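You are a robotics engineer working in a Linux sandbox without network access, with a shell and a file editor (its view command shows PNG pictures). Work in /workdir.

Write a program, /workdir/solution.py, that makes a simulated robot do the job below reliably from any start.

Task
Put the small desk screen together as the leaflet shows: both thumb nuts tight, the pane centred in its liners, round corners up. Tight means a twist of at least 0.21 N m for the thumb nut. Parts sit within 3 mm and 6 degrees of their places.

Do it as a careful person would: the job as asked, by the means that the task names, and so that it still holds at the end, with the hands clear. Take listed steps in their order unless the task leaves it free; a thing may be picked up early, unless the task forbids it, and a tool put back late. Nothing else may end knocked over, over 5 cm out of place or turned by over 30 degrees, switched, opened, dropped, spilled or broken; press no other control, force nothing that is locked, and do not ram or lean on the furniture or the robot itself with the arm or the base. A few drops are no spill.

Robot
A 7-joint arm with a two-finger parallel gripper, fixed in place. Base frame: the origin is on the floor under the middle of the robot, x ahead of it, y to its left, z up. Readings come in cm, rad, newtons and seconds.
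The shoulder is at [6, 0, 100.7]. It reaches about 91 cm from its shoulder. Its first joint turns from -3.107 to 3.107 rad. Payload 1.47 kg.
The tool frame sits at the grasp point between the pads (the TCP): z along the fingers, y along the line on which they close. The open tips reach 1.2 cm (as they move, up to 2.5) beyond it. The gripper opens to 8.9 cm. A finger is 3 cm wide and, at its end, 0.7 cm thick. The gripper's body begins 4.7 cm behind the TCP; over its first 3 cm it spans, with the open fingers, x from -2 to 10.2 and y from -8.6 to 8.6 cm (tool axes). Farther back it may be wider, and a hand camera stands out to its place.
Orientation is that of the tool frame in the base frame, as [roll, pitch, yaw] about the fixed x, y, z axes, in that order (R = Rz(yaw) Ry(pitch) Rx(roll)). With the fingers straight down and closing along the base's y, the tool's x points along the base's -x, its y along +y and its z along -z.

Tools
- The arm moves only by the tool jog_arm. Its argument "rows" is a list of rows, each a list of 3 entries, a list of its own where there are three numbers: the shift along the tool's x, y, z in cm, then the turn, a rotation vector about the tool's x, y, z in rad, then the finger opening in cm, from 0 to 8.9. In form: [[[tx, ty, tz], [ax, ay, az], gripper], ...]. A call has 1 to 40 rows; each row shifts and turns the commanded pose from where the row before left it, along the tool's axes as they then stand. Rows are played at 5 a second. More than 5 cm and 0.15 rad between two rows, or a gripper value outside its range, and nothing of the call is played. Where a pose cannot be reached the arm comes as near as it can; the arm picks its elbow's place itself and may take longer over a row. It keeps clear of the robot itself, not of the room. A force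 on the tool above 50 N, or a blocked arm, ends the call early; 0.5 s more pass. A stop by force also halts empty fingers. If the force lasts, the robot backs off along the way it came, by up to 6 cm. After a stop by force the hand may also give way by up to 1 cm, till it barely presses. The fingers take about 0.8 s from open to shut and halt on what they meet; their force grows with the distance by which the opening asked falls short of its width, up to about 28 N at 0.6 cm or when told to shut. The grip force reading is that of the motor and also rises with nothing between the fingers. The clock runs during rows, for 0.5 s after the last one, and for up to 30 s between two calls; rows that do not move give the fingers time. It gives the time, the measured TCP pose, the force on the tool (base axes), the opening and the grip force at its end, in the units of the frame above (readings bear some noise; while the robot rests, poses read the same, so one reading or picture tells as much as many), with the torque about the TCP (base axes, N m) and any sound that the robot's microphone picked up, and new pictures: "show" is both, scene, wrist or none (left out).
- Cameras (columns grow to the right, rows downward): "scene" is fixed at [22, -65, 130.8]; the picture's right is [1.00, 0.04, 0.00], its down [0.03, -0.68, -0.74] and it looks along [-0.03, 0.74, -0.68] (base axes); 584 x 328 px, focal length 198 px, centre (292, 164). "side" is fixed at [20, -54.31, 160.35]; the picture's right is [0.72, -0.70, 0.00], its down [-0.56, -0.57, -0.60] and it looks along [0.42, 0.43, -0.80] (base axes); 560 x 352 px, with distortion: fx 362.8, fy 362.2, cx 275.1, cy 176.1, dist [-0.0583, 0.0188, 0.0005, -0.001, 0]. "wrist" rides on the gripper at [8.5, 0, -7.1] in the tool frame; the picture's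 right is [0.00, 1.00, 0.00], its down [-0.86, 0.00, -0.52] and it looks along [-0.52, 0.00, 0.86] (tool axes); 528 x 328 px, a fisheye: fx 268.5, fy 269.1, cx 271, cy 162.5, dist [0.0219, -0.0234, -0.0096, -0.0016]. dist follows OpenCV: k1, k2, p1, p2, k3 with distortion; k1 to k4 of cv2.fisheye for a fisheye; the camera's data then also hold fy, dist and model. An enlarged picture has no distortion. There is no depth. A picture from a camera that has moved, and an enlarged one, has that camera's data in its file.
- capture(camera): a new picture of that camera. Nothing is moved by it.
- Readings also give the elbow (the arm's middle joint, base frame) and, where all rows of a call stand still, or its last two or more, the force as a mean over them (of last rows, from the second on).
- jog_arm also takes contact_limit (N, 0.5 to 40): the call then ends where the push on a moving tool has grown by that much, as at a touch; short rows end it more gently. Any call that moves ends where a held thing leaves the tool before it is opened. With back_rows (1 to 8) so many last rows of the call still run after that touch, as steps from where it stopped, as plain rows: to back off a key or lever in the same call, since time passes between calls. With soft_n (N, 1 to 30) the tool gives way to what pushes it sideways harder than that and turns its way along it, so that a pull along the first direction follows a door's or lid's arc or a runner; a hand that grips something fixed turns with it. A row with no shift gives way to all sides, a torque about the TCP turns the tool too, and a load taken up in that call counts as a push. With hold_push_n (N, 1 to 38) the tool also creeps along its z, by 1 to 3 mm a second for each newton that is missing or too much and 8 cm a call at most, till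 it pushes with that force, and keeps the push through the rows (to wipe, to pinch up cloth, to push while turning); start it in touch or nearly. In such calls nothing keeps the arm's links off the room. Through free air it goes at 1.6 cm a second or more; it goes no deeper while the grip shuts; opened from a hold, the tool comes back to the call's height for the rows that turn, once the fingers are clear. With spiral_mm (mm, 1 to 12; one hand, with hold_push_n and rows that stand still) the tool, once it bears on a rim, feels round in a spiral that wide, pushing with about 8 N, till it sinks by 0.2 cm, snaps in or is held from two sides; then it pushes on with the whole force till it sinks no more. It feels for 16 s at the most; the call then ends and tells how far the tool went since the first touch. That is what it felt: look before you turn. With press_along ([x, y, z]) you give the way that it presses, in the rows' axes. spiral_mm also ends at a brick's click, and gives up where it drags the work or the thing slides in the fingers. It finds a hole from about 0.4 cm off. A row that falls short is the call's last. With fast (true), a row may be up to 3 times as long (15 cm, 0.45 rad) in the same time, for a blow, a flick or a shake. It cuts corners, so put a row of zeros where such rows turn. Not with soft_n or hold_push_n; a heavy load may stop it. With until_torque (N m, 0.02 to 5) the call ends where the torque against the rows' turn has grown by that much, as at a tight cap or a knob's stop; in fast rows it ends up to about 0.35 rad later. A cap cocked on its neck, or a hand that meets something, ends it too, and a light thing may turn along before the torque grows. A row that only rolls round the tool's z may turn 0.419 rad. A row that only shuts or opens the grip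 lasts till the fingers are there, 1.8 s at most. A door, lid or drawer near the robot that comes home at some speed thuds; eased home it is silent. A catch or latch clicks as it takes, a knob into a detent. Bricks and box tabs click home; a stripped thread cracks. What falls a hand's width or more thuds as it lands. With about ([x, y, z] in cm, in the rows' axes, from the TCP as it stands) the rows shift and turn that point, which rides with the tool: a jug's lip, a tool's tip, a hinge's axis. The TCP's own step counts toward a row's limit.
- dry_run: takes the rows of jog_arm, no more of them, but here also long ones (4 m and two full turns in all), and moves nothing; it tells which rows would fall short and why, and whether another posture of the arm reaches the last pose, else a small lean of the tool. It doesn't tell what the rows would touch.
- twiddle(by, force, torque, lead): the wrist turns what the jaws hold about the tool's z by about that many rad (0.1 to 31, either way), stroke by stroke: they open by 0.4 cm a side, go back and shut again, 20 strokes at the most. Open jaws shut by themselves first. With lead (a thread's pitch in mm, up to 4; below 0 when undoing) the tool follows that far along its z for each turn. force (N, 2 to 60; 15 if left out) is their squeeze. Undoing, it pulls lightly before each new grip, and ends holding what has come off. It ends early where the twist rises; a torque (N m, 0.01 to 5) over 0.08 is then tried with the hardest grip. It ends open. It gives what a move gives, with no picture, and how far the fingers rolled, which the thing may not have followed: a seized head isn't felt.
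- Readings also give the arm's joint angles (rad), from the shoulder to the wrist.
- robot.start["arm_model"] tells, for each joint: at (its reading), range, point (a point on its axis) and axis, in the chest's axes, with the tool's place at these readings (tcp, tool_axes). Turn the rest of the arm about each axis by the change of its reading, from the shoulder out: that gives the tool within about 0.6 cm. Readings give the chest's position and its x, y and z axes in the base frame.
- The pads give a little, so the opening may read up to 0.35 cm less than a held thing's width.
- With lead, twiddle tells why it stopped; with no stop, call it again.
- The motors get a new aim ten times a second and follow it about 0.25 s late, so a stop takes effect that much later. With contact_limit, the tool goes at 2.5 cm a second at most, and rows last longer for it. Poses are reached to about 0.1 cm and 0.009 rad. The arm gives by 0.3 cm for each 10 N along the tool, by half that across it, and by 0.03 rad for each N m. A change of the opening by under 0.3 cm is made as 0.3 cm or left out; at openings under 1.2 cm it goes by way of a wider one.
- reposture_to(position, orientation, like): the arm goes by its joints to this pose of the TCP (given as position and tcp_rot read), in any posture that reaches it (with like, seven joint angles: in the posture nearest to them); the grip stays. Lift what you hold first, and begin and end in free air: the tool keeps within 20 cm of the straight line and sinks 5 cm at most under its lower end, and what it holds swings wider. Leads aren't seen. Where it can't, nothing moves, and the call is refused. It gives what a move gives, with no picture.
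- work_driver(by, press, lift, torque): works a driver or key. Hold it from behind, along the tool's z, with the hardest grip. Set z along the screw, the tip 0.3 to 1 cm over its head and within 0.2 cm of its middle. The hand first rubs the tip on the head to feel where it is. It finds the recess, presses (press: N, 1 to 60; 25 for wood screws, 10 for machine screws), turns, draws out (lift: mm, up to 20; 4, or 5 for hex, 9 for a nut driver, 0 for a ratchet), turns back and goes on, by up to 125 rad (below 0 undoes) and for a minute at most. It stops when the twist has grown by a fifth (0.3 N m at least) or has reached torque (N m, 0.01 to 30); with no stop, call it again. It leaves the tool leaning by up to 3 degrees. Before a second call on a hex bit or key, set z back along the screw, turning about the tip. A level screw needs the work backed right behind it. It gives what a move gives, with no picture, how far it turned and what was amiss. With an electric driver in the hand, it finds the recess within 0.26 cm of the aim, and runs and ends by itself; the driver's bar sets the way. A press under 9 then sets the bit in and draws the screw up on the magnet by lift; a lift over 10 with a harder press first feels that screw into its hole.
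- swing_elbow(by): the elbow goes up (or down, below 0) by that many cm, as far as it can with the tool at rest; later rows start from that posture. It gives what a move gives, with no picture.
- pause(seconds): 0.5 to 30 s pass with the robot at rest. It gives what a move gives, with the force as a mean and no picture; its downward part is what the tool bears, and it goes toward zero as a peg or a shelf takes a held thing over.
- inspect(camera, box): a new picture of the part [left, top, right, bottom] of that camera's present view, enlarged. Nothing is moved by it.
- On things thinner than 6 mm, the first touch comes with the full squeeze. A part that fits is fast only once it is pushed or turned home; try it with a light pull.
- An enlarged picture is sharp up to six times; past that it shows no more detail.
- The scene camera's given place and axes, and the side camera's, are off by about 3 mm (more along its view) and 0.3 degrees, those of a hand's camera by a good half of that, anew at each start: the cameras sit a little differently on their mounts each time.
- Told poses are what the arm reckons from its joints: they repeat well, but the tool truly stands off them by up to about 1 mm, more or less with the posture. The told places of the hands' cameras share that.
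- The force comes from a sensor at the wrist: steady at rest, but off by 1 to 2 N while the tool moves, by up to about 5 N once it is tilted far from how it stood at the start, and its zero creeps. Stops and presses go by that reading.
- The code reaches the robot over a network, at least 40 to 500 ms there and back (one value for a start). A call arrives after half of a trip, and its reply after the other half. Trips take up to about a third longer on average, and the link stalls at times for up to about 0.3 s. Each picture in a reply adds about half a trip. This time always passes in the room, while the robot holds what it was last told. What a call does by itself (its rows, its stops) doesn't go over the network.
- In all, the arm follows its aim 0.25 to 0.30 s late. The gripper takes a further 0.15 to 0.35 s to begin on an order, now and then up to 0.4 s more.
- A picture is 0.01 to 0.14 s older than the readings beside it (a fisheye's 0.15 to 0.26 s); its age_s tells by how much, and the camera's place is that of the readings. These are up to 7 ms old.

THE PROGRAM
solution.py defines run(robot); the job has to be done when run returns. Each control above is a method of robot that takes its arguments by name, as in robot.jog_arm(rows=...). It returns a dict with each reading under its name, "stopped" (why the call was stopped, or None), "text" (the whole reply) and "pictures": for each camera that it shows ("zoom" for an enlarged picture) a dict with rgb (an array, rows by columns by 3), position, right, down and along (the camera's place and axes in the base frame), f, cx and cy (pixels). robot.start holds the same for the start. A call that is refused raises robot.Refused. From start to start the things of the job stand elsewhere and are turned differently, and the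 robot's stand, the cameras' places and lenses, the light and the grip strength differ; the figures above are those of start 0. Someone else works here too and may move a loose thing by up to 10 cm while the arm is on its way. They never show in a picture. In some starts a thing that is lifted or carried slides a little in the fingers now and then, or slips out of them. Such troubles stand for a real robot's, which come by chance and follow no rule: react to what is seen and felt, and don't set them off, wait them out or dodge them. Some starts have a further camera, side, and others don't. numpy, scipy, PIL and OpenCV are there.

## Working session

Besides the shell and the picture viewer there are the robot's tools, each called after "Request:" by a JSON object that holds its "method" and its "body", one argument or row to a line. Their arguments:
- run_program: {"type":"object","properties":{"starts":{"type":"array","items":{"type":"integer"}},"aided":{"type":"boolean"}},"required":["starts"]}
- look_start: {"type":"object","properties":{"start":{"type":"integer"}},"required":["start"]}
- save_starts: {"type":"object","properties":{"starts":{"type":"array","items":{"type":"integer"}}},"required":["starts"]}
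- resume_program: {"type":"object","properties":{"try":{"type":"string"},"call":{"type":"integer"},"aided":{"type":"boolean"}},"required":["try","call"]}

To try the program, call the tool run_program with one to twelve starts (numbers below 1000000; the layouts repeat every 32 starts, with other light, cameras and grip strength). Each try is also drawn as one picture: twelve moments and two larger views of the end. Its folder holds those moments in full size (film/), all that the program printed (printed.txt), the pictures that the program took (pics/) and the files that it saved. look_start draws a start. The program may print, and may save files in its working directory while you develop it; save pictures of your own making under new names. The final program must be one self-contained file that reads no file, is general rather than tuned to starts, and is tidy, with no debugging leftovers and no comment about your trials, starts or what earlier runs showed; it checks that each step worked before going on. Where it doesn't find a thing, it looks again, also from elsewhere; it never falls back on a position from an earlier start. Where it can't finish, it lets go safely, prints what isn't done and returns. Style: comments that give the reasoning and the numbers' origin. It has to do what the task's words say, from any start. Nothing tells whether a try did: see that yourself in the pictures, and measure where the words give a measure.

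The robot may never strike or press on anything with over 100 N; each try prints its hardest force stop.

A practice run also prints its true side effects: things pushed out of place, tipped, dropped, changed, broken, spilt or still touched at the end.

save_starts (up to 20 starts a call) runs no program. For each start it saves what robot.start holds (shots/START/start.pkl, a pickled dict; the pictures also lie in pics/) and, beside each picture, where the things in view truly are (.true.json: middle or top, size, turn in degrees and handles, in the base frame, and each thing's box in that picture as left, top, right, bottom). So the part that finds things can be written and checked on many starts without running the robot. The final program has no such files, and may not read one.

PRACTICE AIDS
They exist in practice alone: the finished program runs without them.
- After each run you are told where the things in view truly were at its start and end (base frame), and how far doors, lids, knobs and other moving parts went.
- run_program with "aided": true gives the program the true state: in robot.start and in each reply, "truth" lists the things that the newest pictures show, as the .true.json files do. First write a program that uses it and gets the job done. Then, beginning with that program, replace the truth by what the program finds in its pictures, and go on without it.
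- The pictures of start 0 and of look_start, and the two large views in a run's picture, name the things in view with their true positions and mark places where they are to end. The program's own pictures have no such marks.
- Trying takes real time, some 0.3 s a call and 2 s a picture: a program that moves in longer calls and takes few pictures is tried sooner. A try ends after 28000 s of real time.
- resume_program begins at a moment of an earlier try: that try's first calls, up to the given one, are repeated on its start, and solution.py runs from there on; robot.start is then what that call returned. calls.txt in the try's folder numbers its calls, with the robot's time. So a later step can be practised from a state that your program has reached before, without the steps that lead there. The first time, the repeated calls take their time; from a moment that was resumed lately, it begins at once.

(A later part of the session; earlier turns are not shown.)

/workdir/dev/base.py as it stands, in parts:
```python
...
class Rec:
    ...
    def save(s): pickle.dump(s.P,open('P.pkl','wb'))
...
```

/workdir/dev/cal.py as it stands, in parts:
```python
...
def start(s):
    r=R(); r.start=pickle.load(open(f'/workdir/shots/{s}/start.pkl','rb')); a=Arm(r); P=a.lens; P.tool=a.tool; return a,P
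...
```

Request:
{"method": "run_program", "body": {
  "starts": [108,109,110,111,112,113,114,115,116,117,118,119]
}}

```text
start 108: the program ran to its end; ended at 1076 s after 327 calls; force stops 0; side effects: none; picture: runs/031_start108/film.png
truly, at the start (base frame, cm): screen foot plate middle [69.4, -14.9, 76.5], turned -98.0 degrees; screen clamp middle [71.5, 26.3, 78.6], turned -83.0 degrees; clamp liner middle [61.5, 28.4, 77.6], turned -77.0 degrees; screen clamp middle [71.6, 17.2, 78.6], turned -94.0 degrees; clamp liner middle [61.5, 23.4, 77.6], turned -109.0 degrees; frosted pane middle [58.6, -45.8, 84.7], turned -2.0 degrees; thumb nut middle [61.6, 17.9, 76.2], turned -89.0 degrees; thumb nut middle [61.7, 12.7, 76.2], turned -89.0 degrees; parts tray middle [68.1, 20.5, 75.5], turned -89.0 degrees
truly, at the end (base frame, cm): screen foot plate middle [69.3, -14.9, 76.5], turned -98.0 degrees; screen clamp middle [67.8, -24.8, 79.0], turned -98.0 degrees; clamp liner middle [73.2, -5.3, 80.8], turned 82.0 degrees; screen clamp middle [70.7, -4.9, 79.0], turned -98.0 degrees; clamp liner middle [70.2, -25.2, 80.8], turned 82.0 degrees; frosted pane middle [71.7, -15.3, 87.5], turned -98.0 degrees; thumb nut middle [67.4, -4.5, 77.4], turned 65.0 degrees; thumb nut middle [64.5, -24.3, 77.4], turned 43.0 degrees; leaflet middle [92.7, -13.6, 88.3], turned -86.0 degrees; pane stand middle [58.6, -45.8, 77.2], turned -92.0 degrees
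truly, parts that move: spray trigger turns from 0 (shut) to 19 (open) degrees: -0 at the start, -0 to -0 on the way, -0 at the end; spray nozzle turns from 0 (shut) to 90 (open) degrees: 0 at the start, 0 to 0 on the way, 0 at the end
The screen is put together.

start 109: the program ran to its end; ended at 989 s after 286 calls; force stops 0; side effects: none; picture: runs/031_start109/film.png
truly, at the start (base frame, cm): screen foot plate middle [59.5, -7.1, 76.5], turned 123.0 degrees; screen clamp middle [63.4, 31.6, 78.6], turned -86.0 degrees; clamp liner middle [53.5, 34.2, 77.6], turned -80.0 degrees; screen clamp middle [63.1, 22.5, 78.6], turned -97.0 degrees; clamp liner middle [53.3, 29.2, 77.6], turned -112.0 degrees; frosted pane middle [59.2, -38.8, 84.7], turned 13.0 degrees; thumb nut middle [53.2, 23.7, 76.2], turned -92.0 degrees; thumb nut middle [53.0, 18.5, 76.2], turned -92.0 degrees; parts tray middle [59.7, 25.9, 75.5], turned -92.0 degrees
truly, at the end (base frame, cm): screen foot plate middle [59.5, -7.1, 76.5], turned 123.0 degrees; screen clamp middle [54.1, 1.3, 79.0], turned 124.0 degrees; clamp liner middle [63.0, -16.8, 80.8], turned 123.0 degrees; screen clamp middle [65.1, -15.4, 79.0], turned 123.0 degrees; clamp liner middle [52.0, 0.0, 80.8], turned 123.0 degrees; frosted pane middle [57.5, -8.3, 87.5], turned -57.0 degrees; thumb nut middle [67.8, -13.6, 77.4], turned 44.0 degrees; thumb nut middle [56.8, 3.1, 77.4], turned 35.0 degrees; pane stand middle [59.2, -38.8, 77.2], turned -77.0 degrees
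truly, parts that move: spray trigger turns from 0 (shut) to 19 (open) degrees: -0 at the start, -0 to -0 on the way, -0 at the end; spray nozzle turns from 0 (shut) to 90 (open) degrees: 0 at the start, 0 to 0 on the way, 0 at the end
The screen is put together.

start 110: the program ran to its end; ended at 989 s after 308 calls; force stops 0; side effects: none; picture: runs/031_start110/film.png
truly, at the start (base frame, cm): screen foot plate middle [61.2, -3.0, 76.5], turned -70.0 degrees; screen clamp middle [66.2, 36.1, 78.6], turned -83.0 degrees; clamp liner middle [56.2, 38.2, 77.6], turned -77.0 degrees; screen clamp middle [66.4, 27.1, 78.6], turned -94.0 degrees; clamp liner middle [56.3, 33.2, 77.6], turned -109.0 degrees; frosted pane middle [56.1, -36.9, 84.7], turned -6.0 degrees; thumb nut middle [56.4, 27.7, 76.2], turned -89.0 degrees; thumb nut middle [56.5, 22.5, 76.2], turned -89.0 degrees; pane stand middle [56.1, -36.9, 77.2], turned -96.0 degrees
truly, at the end (base frame, cm): screen foot plate middle [61.1, -3.0, 76.5], turned -70.0 degrees; screen clamp middle [64.5, -12.4, 79.0], turned -70.0 degrees; clamp liner middle [59.9, 7.2, 80.8], turned 110.0 degrees; screen clamp middle [57.6, 6.4, 79.0], turned -70.0 degrees; clamp liner middle [66.9, -11.5, 80.8], turned 110.0 degrees; frosted pane middle [63.3, -2.2, 87.5], turned -70.0 degrees; thumb nut middle [61.4, -13.6, 77.4], turned 33.0 degrees; thumb nut middle [54.5, 5.2, 77.4], turned 100.0 degrees; pane stand middle [56.1, -36.9, 77.2], turned -96.0 degrees; leaflet middle [87.4, -0.1, 88.3], turned -89.0 degrees
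truly, parts that move: spray trigger turns from 0 (shut) to 19 (open) degrees: -0 at the start, -0 to -0 on the way, -0 at the end; spray nozzle turns from 0 (shut) to 90 (open) degrees: 0 at the start, 0 to 0 on the way, 0 at the end
The screen is put together.

start 111: the program ran to its end; ended at 959 s after 308 calls; force stops 0; side effects: none; picture: runs/031_start111/film.png
truly, at the start (base frame, cm): screen foot plate middle [65.4, -6.5, 76.5], turned 69.0 degrees; screen clamp middle [70.5, 34.5, 78.6], turned -85.0 degrees; clamp liner middle [60.5, 37.0, 77.6], turned -79.0 degrees; screen clamp middle [70.3, 25.5, 78.6], turned -96.0 degrees; clamp liner middle [60.4, 32.0, 77.6], turned -111.0 degrees; frosted pane middle [58.4, -33.9, 84.7], turned -2.0 degrees; thumb nut middle [60.3, 26.5, 76.2], turned -91.0 degrees; thumb nut middle [60.2, 21.3, 76.2], turned -91.0 degrees; parts tray middle [66.9, 28.9, 75.5], turned -91.0 degrees
truly, at the end (base frame, cm): screen foot plate middle [65.4, -6.5, 76.5], turned 69.0 degrees; screen clamp middle [69.0, 2.8, 79.0], turned 69.0 degrees; clamp liner middle [59.6, -15.0, 80.8], turned 69.0 degrees; screen clamp middle [61.9, -15.9, 79.0], turned 69.0 degrees; clamp liner middle [66.7, 3.7, 80.8], turned 69.0 degrees; frosted pane middle [63.2, -5.7, 87.5], turned 69.0 degrees; thumb nut middle [65.0, -17.1, 77.4], turned -8.0 degrees; thumb nut middle [72.1, 1.7, 77.4], turned -35.0 degrees; pane stand middle [58.4, -33.9, 77.2], turned -92.0 degrees
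truly, parts that move: spray trigger turns from 0 (shut) to 19 (open) degrees: -0 at the start, -0 to -0 on the way, -0 at the end; spray nozzle turns from 0 (shut) to 90 (open) degrees: 0 at the start, 0 to 0 on the way, 0 at the end
Trouble: the thumb nut is not where it was seen.
The screen is put together.

start 112: the program ran to its end; ended at 1283 s after 364 calls; force stops 0; side effects: none; picture: runs/031_start112/film.png
truly, at the start (base frame, cm): screen foot plate middle [71.4, -10.7, 76.5], turned 82.0 degrees; screen clamp middle [68.8, 31.5, 78.6], turned -72.0 degrees; clamp liner middle [58.5, 31.6, 77.6], turned -66.0 degrees; screen clamp middle [70.6, 22.7, 78.6], turned -83.0 degrees; clamp liner middle [59.5, 26.7, 77.6], turned -98.0 degrees; frosted pane middle [67.7, -40.7, 84.7], turned 28.0 degrees; thumb nut middle [60.7, 21.3, 76.2], turned -78.0 degrees; thumb nut middle [61.8, 16.3, 76.2], turned -78.0 degrees; pane stand middle [67.7, -40.7, 77.2], turned -62.0 degrees
truly, at the end (base frame, cm): screen foot plate middle [71.4, -10.6, 76.5], turned 82.0 degrees; screen clamp middle [72.9, -0.7, 79.0], turned 82.0 degrees; clamp liner middle [67.7, -20.3, 80.8], turned 82.0 degrees; screen clamp middle [70.2, -20.6, 79.0], turned 82.0 degrees; clamp liner middle [70.4, -0.4, 80.8], turned 82.0 degrees; frosted pane middle [69.1, -10.4, 87.5], turned 82.0 degrees; thumb nut middle [76.1, -1.2, 77.4], turned 17.0 degrees; thumb nut middle [73.4, -21.0, 77.4], turned -160.0 degrees; leaflet middle [92.1, -7.6, 88.3], turned -91.0 degrees
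truly, parts that move: spray trigger turns from 0 (shut) to 19 (open) degrees: -0 at the start, -0 to -0 on the way, -0 at the end; spray nozzle turns from 0 (shut) to 90 (open) degrees: 0 at the start, 0 to 0 on the way, 0 at the end
Trouble: the part slipped out of the fingers.
Trouble: the part slipped out of the fingers.
The screen is put together.

start 113: the program ran to its end; ended at 992 s after 328 calls; force stops 0; side effects: none; picture: runs/031_start113/film.png
truly, at the start (base frame, cm): screen foot plate middle [66.2, -2.8, 76.5], turned -88.0 degrees; screen clamp middle [69.3, 39.7, 78.6], turned -79.0 degrees; clamp liner middle [59.1, 41.1, 77.6], turned -73.0 degrees; screen clamp middle [70.1, 30.8, 78.6], turned -90.0 degrees; clamp liner middle [59.6, 36.1, 77.6], turned -105.0 degrees; frosted pane middle [64.4, -33.3, 84.7], turned 16.0 degrees; thumb nut middle [60.0, 30.7, 76.2], turned -85.0 degrees; thumb nut middle [60.5, 25.5, 76.2], turned -85.0 degrees; pane stand middle [64.4, -33.3, 77.2], turned -74.0 degrees
truly, at the end (base frame, cm): screen foot plate middle [66.1, -2.8, 76.5], turned -88.0 degrees; screen clamp middle [66.5, -12.8, 79.0], turned -88.0 degrees; clamp liner middle [68.1, 7.4, 80.8], turned 92.0 degrees; screen clamp middle [65.6, 7.2, 79.0], turned -88.0 degrees; clamp liner middle [69.0, -12.7, 80.8], turned 92.0 degrees; frosted pane middle [68.6, -2.6, 87.5], turned 93.0 degrees; thumb nut middle [63.1, -12.9, 77.4], turned 58.0 degrees; thumb nut middle [62.3, 7.1, 77.4], turned 28.0 degrees; pane stand middle [64.4, -33.3, 77.2], turned -74.0 degrees; leaflet middle [92.6, 1.7, 88.3], turned -83.0 degrees
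truly, parts that move: spray trigger turns from 0 (shut) to 19 (open) degrees: -0 at the start, -0 to -0 on the way, -0 at the end
Trouble: the thumb nut is not where it was seen.
The screen is put together.

start 114: the program ran to its end; ended at 1070 s after 316 calls; force stops 0; side effects: none; picture: runs/031_start114/film.png
truly, at the start (base frame, cm): screen foot plate middle [61.6, 1.3, 76.5], turned -92.0 degrees; screen clamp middle [66.6, 39.4, 78.6], turned -85.0 degrees; clamp liner middle [56.6, 41.9, 77.6], turned -79.0 degrees; screen clamp middle [66.5, 30.4, 78.6], turned -96.0 degrees; clamp liner middle [56.6, 36.9, 77.6], turned -111.0 degrees; frosted pane middle [61.0, -30.8, 84.7], turned 19.0 degrees; thumb nut middle [56.5, 31.4, 76.2], turned -91.0 degrees; thumb nut middle [56.4, 26.2, 76.2], turned -91.0 degrees; pane stand middle [61.0, -30.8, 77.2], turned -71.0 degrees
truly, at the end (base frame, cm): screen foot plate middle [61.5, 1.2, 76.5], turned -92.0 degrees; screen clamp middle [61.1, -8.8, 79.0], turned -92.0 degrees; clamp liner middle [64.4, 11.2, 80.8], turned 88.0 degrees; screen clamp middle [61.9, 11.3, 79.0], turned -92.0 degrees; clamp liner middle [63.6, -8.8, 80.8], turned 88.0 degrees; frosted pane middle [64.1, 1.2, 87.5], turned 88.0 degrees; thumb nut middle [57.7, -8.6, 77.4], turned 8.0 degrees; thumb nut middle [58.5, 11.4, 77.4], turned 24.0 degrees; leaflet middle [87.8, 1.1, 88.3], turned -89.0 degrees; pane stand middle [61.0, -30.8, 77.2], turned -71.0 degrees
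truly, parts that move: spray trigger turns from 0 (shut) to 19 (open) degrees: -0 at the start, -0 to -0 on the way, -0 at the end; spray nozzle turns from 0 (shut) to 90 (open) degrees: 0 at the start, 0 to 0 on the way, 0 at the end
The screen is put together.

start 115: the program ran to its end; ended at 965 s after 315 calls; force stops 0; side effects: none; picture: runs/031_start115/film.png
truly, at the start (base frame, cm): screen foot plate middle [63.9, -12.2, 76.5], turned -129.0 degrees; screen clamp middle [67.2, 31.7, 78.6], turned -71.0 degrees; clamp liner middle [56.9, 31.6, 77.6], turned -65.0 degrees; screen clamp middle [69.2, 22.9, 78.6], turned -82.0 degrees; clamp liner middle [58.1, 26.7, 77.6], turned -97.0 degrees; frosted pane middle [65.6, -43.0, 84.7], turned 16.0 degrees; thumb nut middle [59.3, 21.4, 76.2], turned -77.0 degrees; thumb nut middle [60.5, 16.3, 76.2], turned -77.0 degrees; parts tray middle [65.1, 25.3, 75.5], turned -77.0 degrees
truly, at the end (base frame, cm): screen foot plate middle [63.9, -12.2, 76.5], turned -129.0 degrees; screen clamp middle [57.7, -20.0, 79.0], turned -128.0 degrees; clamp liner middle [72.0, -5.9, 80.8], turned 51.0 degrees; screen clamp middle [70.0, -4.3, 79.0], turned -129.0 degrees; clamp liner middle [59.6, -21.6, 80.8], turned 52.0 degrees; frosted pane middle [65.8, -13.8, 87.5], turned 52.0 degrees; thumb nut middle [55.0, -17.9, 77.4], turned -12.0 degrees; thumb nut middle [67.5, -2.3, 77.4], turned 16.0 degrees; parts tray middle [65.1, 25.3, 75.5], turned -77.0 degrees; leaflet middle [92.7, -2.2, 88.3], turned -97.0 degrees
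truly, parts that move: spray trigger turns from 0 (shut) to 19 (open) degrees: -0 at the start, -0 to -0 on the way, -0 at the end; spray nozzle turns from 0 (shut) to 90 (open) degrees: 0 at the start, 0 to 0 on the way, 0 at the end
The screen is put together.

start 116: the program ran to its end; ended at 1146 s after 302 calls; force stops 0; side effects: none; picture: runs/031_start116/film.png
truly, at the start (base frame, cm): screen foot plate middle [70.4, -20.0, 76.5], turned 79.0 degrees; screen clamp middle [73.4, 22.8, 78.6], turned -83.0 degrees; clamp liner middle [63.3, 25.0, 77.6], turned -77.0 degrees; screen clamp middle [73.5, 13.8, 78.6], turned -94.0 degrees; clamp liner middle [63.4, 20.0, 77.6], turned -109.0 degrees; frosted pane middle [72.0, -50.5, 84.7], turned -19.0 degrees; thumb nut middle [63.5, 14.5, 76.2], turned -89.0 degrees; thumb nut middle [63.5, 9.3, 76.2], turned -89.0 degrees
truly, at the end (base frame, cm): screen foot plate middle [70.3, -20.0, 76.5], turned 79.0 degrees; screen clamp middle [72.3, -10.2, 79.0], turned 79.0 degrees; clamp liner middle [66.1, -29.4, 80.8], turned 79.0 degrees; screen clamp middle [68.6, -29.9, 79.0], turned 79.0 degrees; clamp liner middle [69.9, -9.7, 80.8], turned 79.0 degrees; frosted pane middle [68.0, -19.5, 87.5], turned -101.0 degrees; thumb nut middle [71.8, -30.5, 77.4], turned 2.0 degrees; thumb nut middle [75.6, -10.8, 77.4], turned -19.0 degrees
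truly, parts that move: spray trigger turns from 0 (shut) to 19 (open) degrees: -0 at the start, -0 to -0 on the way, -0 at the end; spray nozzle turns from 0 (shut) to 90 (open) degrees: 0 at the start, 0 to 0 on the way, 0 at the end
Trouble: the thumb nut is not where it was seen.
The screen is put together.

start 117: the program ran to its end; ended at 992 s after 278 calls; force stops 0; side effects: none; picture: runs/031_start117/film.png
truly, at the start (base frame, cm): screen foot plate middle [65.5, -4.1, 76.5], turned -86.0 degrees; screen clamp middle [69.6, 36.3, 78.6], turned -82.0 degrees; clamp liner middle [59.5, 38.2, 77.6], turned -76.0 degrees; screen clamp middle [70.0, 27.3, 78.6], turned -93.0 degrees; clamp liner middle [59.7, 33.2, 77.6], turned -108.0 degrees; frosted pane middle [67.2, -33.8, 84.7], turned 11.0 degrees; thumb nut middle [59.9, 27.7, 76.2], turned -88.0 degrees; thumb nut middle [60.1, 22.5, 76.2], turned -88.0 degrees
truly, at the end (base frame, cm): screen foot plate middle [65.4, -4.1, 76.5], turned -86.0 degrees; screen clamp middle [66.1, -14.1, 79.0], turned -86.0 degrees; clamp liner middle [67.0, 6.0, 80.8], turned 94.0 degrees; screen clamp middle [64.6, 5.9, 79.0], turned -86.0 degrees; clamp liner middle [68.6, -13.9, 80.8], turned 94.0 degrees; frosted pane middle [67.8, -3.8, 87.5], turned 95.0 degrees; thumb nut middle [62.7, -14.3, 77.4], turned 19.0 degrees; thumb nut middle [61.3, 5.6, 77.4], turned 82.0 degrees; pane stand middle [67.2, -33.8, 77.2], turned -79.0 degrees
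truly, parts that move: spray trigger turns from 0 (shut) to 19 (open) degrees: -0 at the start, -0 to -0 on the way, -0 at the end; spray nozzle turns from 0 (shut) to 90 (open) degrees: 0 at the start, 0 to 0 on the way, 0 at the end
The screen is put together.

start 118: the program ran to its end; ended at 948 s after 303 calls; force stops 0; side effects: none; picture: runs/031_start118/film.png
truly, at the start (base frame, cm): screen foot plate middle [63.7, -9.7, 76.5], turned 125.0 degrees; screen clamp middle [70.8, 30.4, 78.6], turned -83.0 degrees; clamp liner middle [60.7, 32.5, 77.6], turned -77.0 degrees; screen clamp middle [71.0, 21.4, 78.6], turned -94.0 degrees; clamp liner middle [60.8, 27.5, 77.6], turned -109.0 degrees; frosted pane middle [63.2, -38.8, 84.7], turned 18.0 degrees; thumb nut middle [61.0, 22.0, 76.2], turned -89.0 degrees; thumb nut middle [61.1, 16.8, 76.2], turned -89.0 degrees; parts tray middle [67.4, 24.6, 75.5], turned -89.0 degrees; leaflet middle [91.1, -3.8, 88.3], turned -92.0 degrees
truly, at the end (base frame, cm): screen foot plate middle [63.7, -9.7, 76.5], turned 125.0 degrees; screen clamp middle [58.1, -1.4, 79.0], turned 125.0 degrees; clamp liner middle [67.4, -19.3, 80.8], turned 125.0 degrees; screen clamp middle [69.5, -17.9, 79.0], turned 124.0 degrees; clamp liner middle [56.1, -2.9, 80.8], turned 125.0 degrees; frosted pane middle [61.7, -11.1, 87.5], turned -55.0 degrees; thumb nut middle [60.8, 0.4, 77.4], turned 111.0 degrees; thumb nut middle [72.2, -16.0, 77.4], turned 107.0 degrees; pane stand middle [63.2, -38.8, 77.2], turned -72.0 degrees
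truly, parts that move: spray trigger turns from 0 (shut) to 19 (open) degrees: -0 at the start, -0 to -0 on the way, -0 at the end; spray nozzle turns from 0 (shut) to 90 (open) degrees: 0 at the start, 0 to 0 on the way, 0 at the end
Trouble: the clamp is not where it was seen.
The screen is put together.

start 119: the program ran to its end; ended at 1078 s after 337 calls; force stops 0; side effects: none; picture: runs/031_start119/film.png
truly, at the start (base frame, cm): screen foot plate middle [69.8, -4.8, 76.5], turned -101.0 degrees; screen clamp middle [70.1, 36.0, 78.6], turned -87.0 degrees; clamp liner middle [60.2, 38.7, 77.6], turned -81.0 degrees; screen clamp middle [69.7, 27.0, 78.6], turned -98.0 degrees; clamp liner middle [60.0, 33.7, 77.6], turned -113.0 degrees; frosted pane middle [65.9, -37.9, 84.7], turned 19.0 degrees; thumb nut middle [59.7, 28.2, 76.2], turned -93.0 degrees; thumb nut middle [59.5, 23.0, 76.2], turned -93.0 degrees; parts tray middle [66.3, 30.4, 75.5], turned -93.0 degrees
truly, at the end (base frame, cm): screen foot plate middle [69.8, -4.8, 76.5], turned -101.0 degrees; screen clamp middle [67.8, -14.6, 79.0], turned -101.0 degrees; clamp liner middle [74.2, 4.5, 80.8], turned 79.0 degrees; screen clamp middle [71.7, 5.0, 79.0], turned -101.0 degrees; clamp liner middle [70.3, -15.1, 80.8], turned 79.0 degrees; frosted pane middle [72.2, -5.2, 87.5], turned 79.0 degrees; thumb nut middle [64.6, -14.0, 77.4], turned 18.0 degrees; thumb nut middle [68.4, 5.7, 77.4], turned 45.0 degrees; leaflet middle [91.7, 2.8, 88.3], turned -89.0 degrees; parts tray middle [67.1, 25.3, 75.5], turned -101.0 degrees
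truly, parts that move: spray trigger turns from 0 (shut) to 19 (open) degrees: -0 at the start, -0 to -0 on the way, -0 at the end; spray nozzle turns from 0 (shut) to 90 (open) degrees: 0 at the start, 0 to 0 on the way, 0 at the end
Trouble: the part slipped out of the fingers.
The screen is put together.
```

```bash
cd /workdir && cp solution.py final_031.py && cp -r src src_v7 && ls runs/031_start119 runs/031_start119/film && grep -n -i 'twid' runs/031_start119/calls.txt | tail -8 | cut -c1-300; cat runs/031_start119/printed.txt
```

```text
runs/031_start119:
calls.txt
film
film.png
pics
printed.txt
solution.py

runs/031_start119/film:
00_0s.png
01_30s.png
02_72s.png
03_134s.png
04_186s.png
05_234s.png
06_328s.png
07_425s.png
08_533s.png
09_668s.png
10_938s.png
11_1078s.png
253:253 858.9 s twiddle
255:255 871.1 s twiddle
257:257 883.3 s twiddle
259:259 895.2 s twiddle
261:261 907.7 s twiddle
263:263 920.2 s twiddle
265:265 937.8 s twiddle
267:267 951.9 s twiddle
Trouble: the part slipped out of the fingers.
The screen is put together.
```

View /workdir/runs/031_start119/film.png

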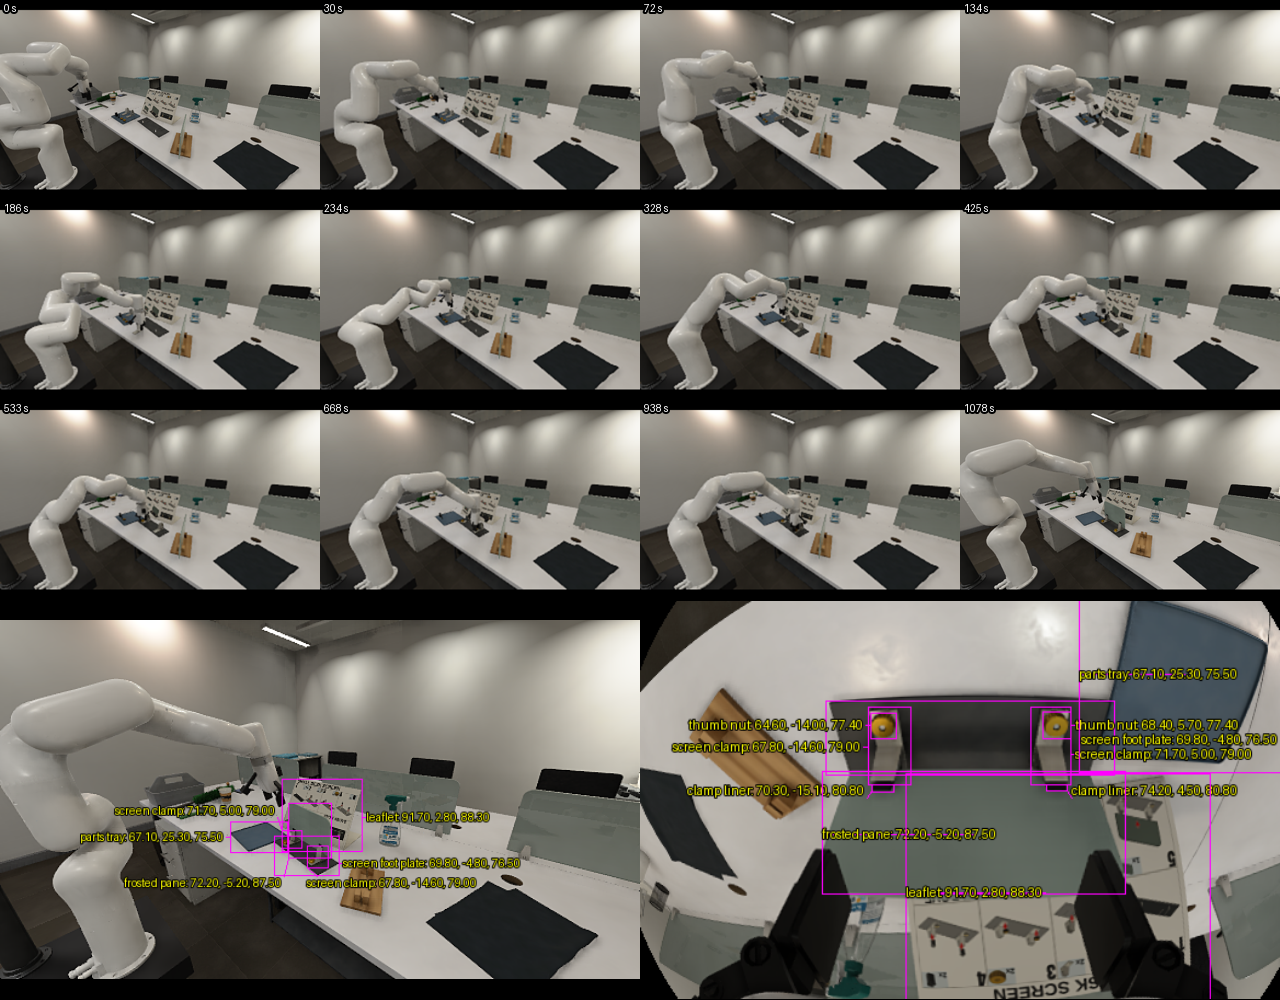

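```bash
cd /workdir && python3 - <<'E'
from PIL import Image
import glob
fs=sorted(glob.glob('runs/031_start119/film/*.png'))
ims=[Image.open(f) for f in fs]; print(ims[0].size)
w,h=ims[0].size
box=(int(w*.3),int(h*.4),int(w*.62),int(h*.85))
cr=[i.crop(box).resize((400,316),Image.LANCZOS) for i in ims]
W=Image.new('RGB',(1600,948))
for k,c in enumerate(cr): W.paste(c,(k%4*400,k//4*316))
W.save('a.png')
E
ls runs/031_start119/pics | head -40; head -80 runs/031_start119/calls.txt | tr '\n' ';'
```

```text
(640, 400)
000_scene.json
000_scene.png
000_side.json
000_side.png
000_wrist.json
000_wrist.png
003_wrist.json
003_wrist.png
004_wrist.json
004_wrist.png
006_wrist.json
006_wrist.png
009_zoom.json
009_zoom.png
011_zoom.json
011_zoom.png
014_zoom.json
014_zoom.png
017_zoom.json
017_zoom.png
021_zoom.json
021_zoom.png
037_zoom.json
037_zoom.png
039_zoom.json
039_zoom.png
042_wrist.json
042_wrist.png
044_zoom.json
044_zoom.png
046_zoom.json
046_zoom.png
049_zoom.json
049_zoom.png
051_zoom.json
051_zoom.png
069_zoom.json
069_zoom.png
071_zoom.json
071_zoom.png
1 7.6 s jog_arm;2 7.7 s capture;3 7.8 s capture;4 9.0 s jog_arm;5 9.0 s capture;6 14.8 s jog_arm;7 14.8 s inspect;8 19.2 s jog_arm;9 19.3 s inspect;10 25.1 s jog_arm;11 25.2 s inspect;12 30.3 s jog_arm;13 30.4 s inspect;14 41.8 s jog_arm;15 43.2 s jog_arm;16 43.3 s inspect;17 44.4 s jog_arm;18 48.0 s jog_arm;19 49.6 s jog_arm;20 50.8 s jog_arm;21 52.1 s jog_arm;22 54.0 s jog_arm;23 55.0 s jog_arm;24 56.8 s jog_arm;25 58.2 s jog_arm;26 59.5 s jog_arm;27 67.0 s jog_arm;28 67.0 s inspect;29 70.7 s jog_arm;30 70.8 s inspect;31 72.3 s jog_arm;32 72.4 s capture;33 75.0 s jog_arm;34 75.0 s inspect;35 76.2 s jog_arm;36 76.3 s inspect;37 83.0 s jog_arm;38 83.0 s inspect;39 85.0 s jog_arm;40 85.1 s inspect;41 118.5 s jog_arm;42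 120.8 s jog_arm;43 121.9 s jog_arm;44 125.0 s jog_arm;45 126.6 s jog_arm;46 130.9 s jog_arm;47 134.4 s jog_arm;48 136.4 s jog_arm;49 142.8 s jog_arm;50 144.6 s jog_arm;51 146.0 s jog_arm;52 152.1 s jog_arm;53 152.1 s inspect;54 154.0 s jog_arm;55 154.0 s inspect;56 176.3 s jog_arm;57 178.3 s jog_arm;58 178.4 s inspect;59 179.6 s jog_arm;60 183.0 s jog_arm;61 184.6 s jog_arm;62 185.8 s jog_arm;63 187.3 s jog_arm;64 196.1 s jog_arm;65 200.3 s jog_arm;66 201.4 s jog_arm;67 201.4 s inspect;68 202.8 s jog_arm;69 202.9 s inspect;70 203.2 s inspect;71 203.4 s inspect;72 205.3 s jog_arm;73 207.4 s jog_arm;74 208.4 s jog_arm;75 213.1 s jog_arm;76 214.6 s jog_arm;77 216.0 s jog_arm;78 217.5 s jog_arm;79 217.5 s inspect;80 219.3 s jog_arm;
```

View /workdir/a.png

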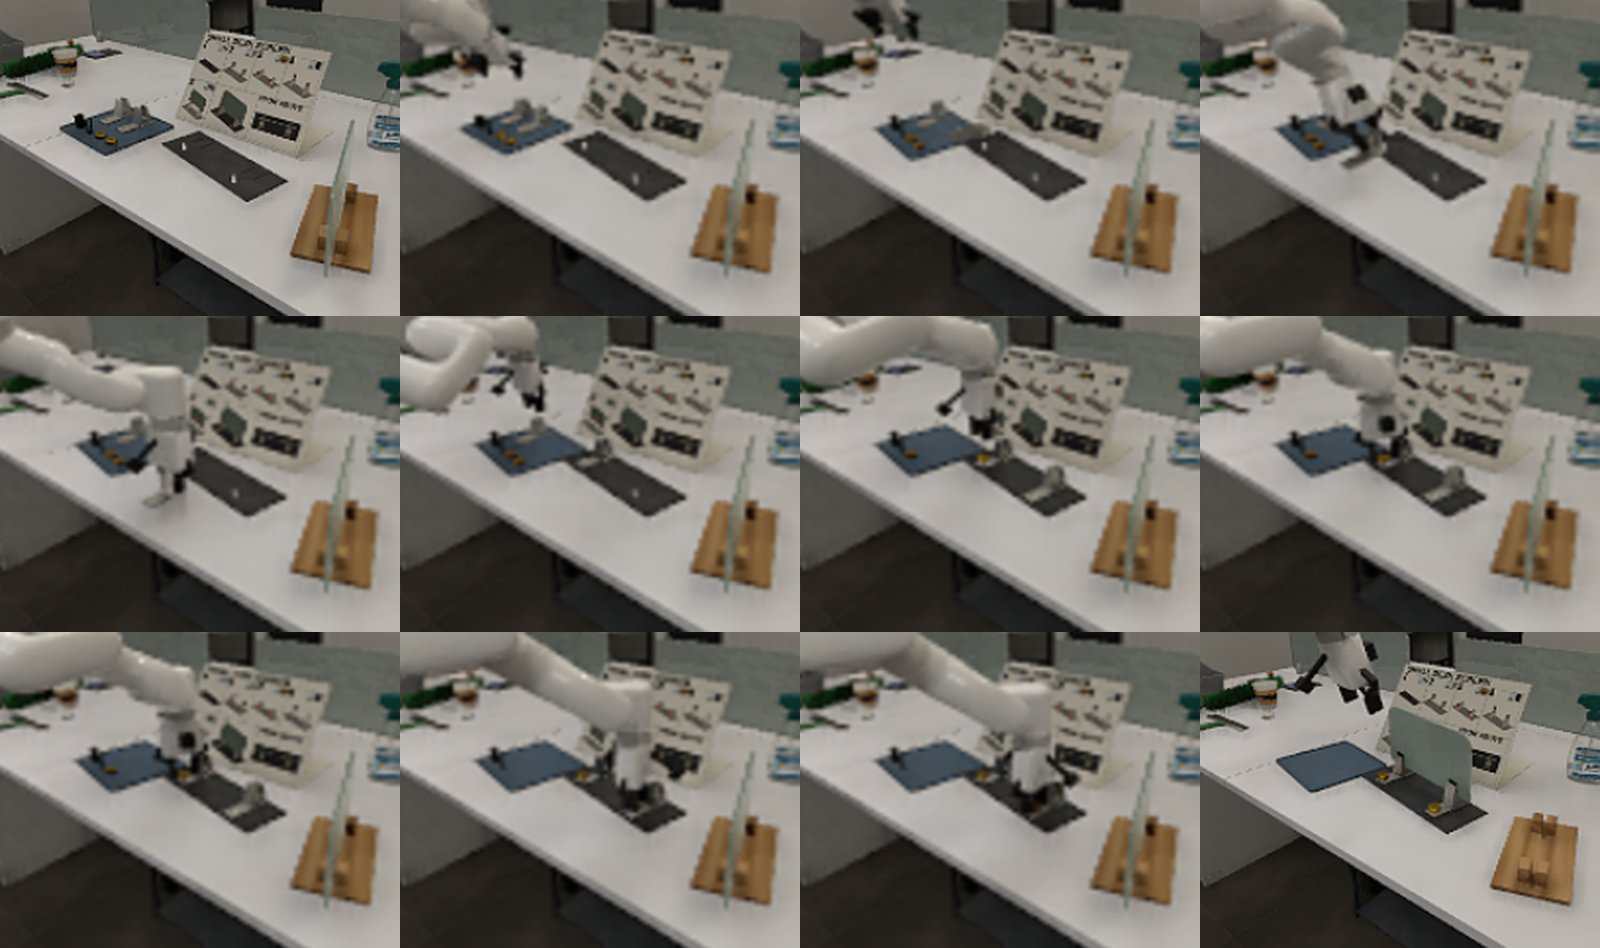

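```bash
cd /workdir && cat > solution.py <<'E'
def run(robot):
    print(robot.start["text"] if "text" in robot.start else robot.start.keys())
    r = robot.capture(camera="scene")
    r = robot.capture(camera="side")
    r = robot.capture(camera="wrist")
E
```

```text
(no output)
```

Request:
{"method": "resume_program", "body": {
  "try": "031_start119",
  "call": 21
}}

```text
start 119: the program ran to its end; ended at 52 s after 3 calls; force stops 0; side effects: screen clamp1 is still touched; picture: runs/032_start119/film.png
truly, at the start (base frame, cm): screen foot plate middle [69.8, -4.8, 76.5], turned -101.0 degrees; screen clamp middle [70.1, 36.0, 78.6], turned -87.0 degrees; clamp liner middle [60.2, 38.7, 77.6], turned -81.0 degrees; screen clamp middle [69.7, 27.0, 78.6], turned -98.0 degrees; clamp liner middle [60.0, 33.7, 77.6], turned -113.0 degrees; frosted pane middle [65.9, -37.9, 84.7], turned 19.0 degrees; thumb nut middle [59.7, 28.2, 76.2], turned -93.0 degrees; thumb nut middle [59.5, 23.0, 76.2], turned -93.0 degrees; parts tray middle [66.3, 30.4, 75.5], turned -93.0 degrees
truly, at the end (base frame, cm): screen foot plate middle [69.8, -4.8, 76.5], turned -101.0 degrees; screen clamp middle [70.1, 36.0, 78.6], turned -87.0 degrees; clamp liner middle [60.2, 38.7, 77.6], turned -81.0 degrees; screen clamp middle [70.0, 26.8, 78.6], turned -98.0 degrees; clamp liner middle [60.0, 33.7, 77.6], turned -113.0 degrees; frosted pane middle [65.9, -37.9, 84.7], turned 19.0 degrees; thumb nut middle [59.7, 28.2, 76.2], turned -93.0 degrees; thumb nut middle [59.5, 23.0, 76.2], turned -93.0 degrees; parts tray middle [66.3, 30.4, 75.5], turned -93.0 degrees; leaflet middle [91.7, 2.8, 88.3], turned -89.0 degrees
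truly, parts that move: spray trigger turns from 0 (shut) to 19 (open) degrees: -0 at the start, -0 to -0 on the way, -0 at the end; spray nozzle turns from 0 (shut) to 90 (open) degrees: 0 at the start, 0 to 0 on the way, 0 at the end
t: 52.1
position: [72.07, 26.53, 83.62]
tcp_rot: [-3.14, 0.023, 3.004]
wrist_force: [0.0, -1.4, 1.8]
wrist_torque: [-0.1, -0.01, 0.01]
width: 2.88
grip_force: 27.7
joint angles: [0.225, 1.089, 0.391, 0.792, -0.374, 1.293, -2.489]
elbow: [33.1, 8.21, 110.0]
joints allow a turn about the tool's z of: [5.76, -0.524]
chest position: [-0.0, -0.01, 100.7]
chest axes: [[1.0, 0.0, 0.0], [0.0, 1.0, 0.0], [0.0, 0.0, 1.0]]
```

Request:
{"method": "resume_program", "body": {
  "try": "031_start119",
  "call": 22
}}

```text
start 119: the program ran to its end; ended at 54 s after 3 calls; force stops 0; side effects: none; picture: runs/033_start119/film.png
truly, at the start (base frame, cm): screen foot plate middle [69.8, -4.8, 76.5], turned -101.0 degrees; screen clamp middle [70.1, 36.0, 78.6], turned -87.0 degrees; clamp liner middle [60.2, 38.7, 77.6], turned -81.0 degrees; screen clamp middle [69.7, 27.0, 78.6], turned -98.0 degrees; clamp liner middle [60.0, 33.7, 77.6], turned -113.0 degrees; frosted pane middle [65.9, -37.9, 84.7], turned 19.0 degrees; thumb nut middle [59.7, 28.2, 76.2], turned -93.0 degrees; thumb nut middle [59.5, 23.0, 76.2], turned -93.0 degrees; parts tray middle [66.3, 30.4, 75.5], turned -93.0 degrees
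truly, at the end (base frame, cm): screen foot plate middle [69.8, -4.8, 76.5], turned -101.0 degrees; screen clamp middle [71.4, 30.5, 78.6], turned -93.0 degrees; screen clamp middle [70.2, 12.0, 78.1], turned -99.0 degrees; clamp liner middle [61.2, 29.7, 77.6], turned -122.0 degrees; frosted pane middle [65.9, -37.9, 84.7], turned 19.0 degrees; thumb nut middle [60.2, 24.2, 76.2], turned -101.0 degrees; thumb nut middle [59.2, 19.2, 76.2], turned -102.0 degrees; leaflet middle [91.7, 2.8, 88.3], turned -89.0 degrees; parts tray middle [67.1, 25.3, 75.5], turned -101.0 degrees
t: 54.0
position: [74.58, 8.06, 85.25]
tcp_rot: [3.138, 0.019, 2.948]
wrist_force: [0.2, 0.1, 0.4]
wrist_torque: [-0.02, 0.01, -0.01]
width: 0.0
grip_force: 22.6
joint angles: [-0.093, 0.937, 0.393, 1.028, -0.339, 1.215, -2.684]
elbow: [32.5, -0.49, 114.2]
joints allow a turn about the tool's z of: [6.109, -0.524]
chest position: [-0.0, -0.01, 100.7]
chest axes: [[1.0, 0.0, 0.0], [0.0, 1.0, 0.0], [0.0, 0.0, 1.0]]
stopped in row 8: the held thing left the tool; the commanded pose is now the measured one
```

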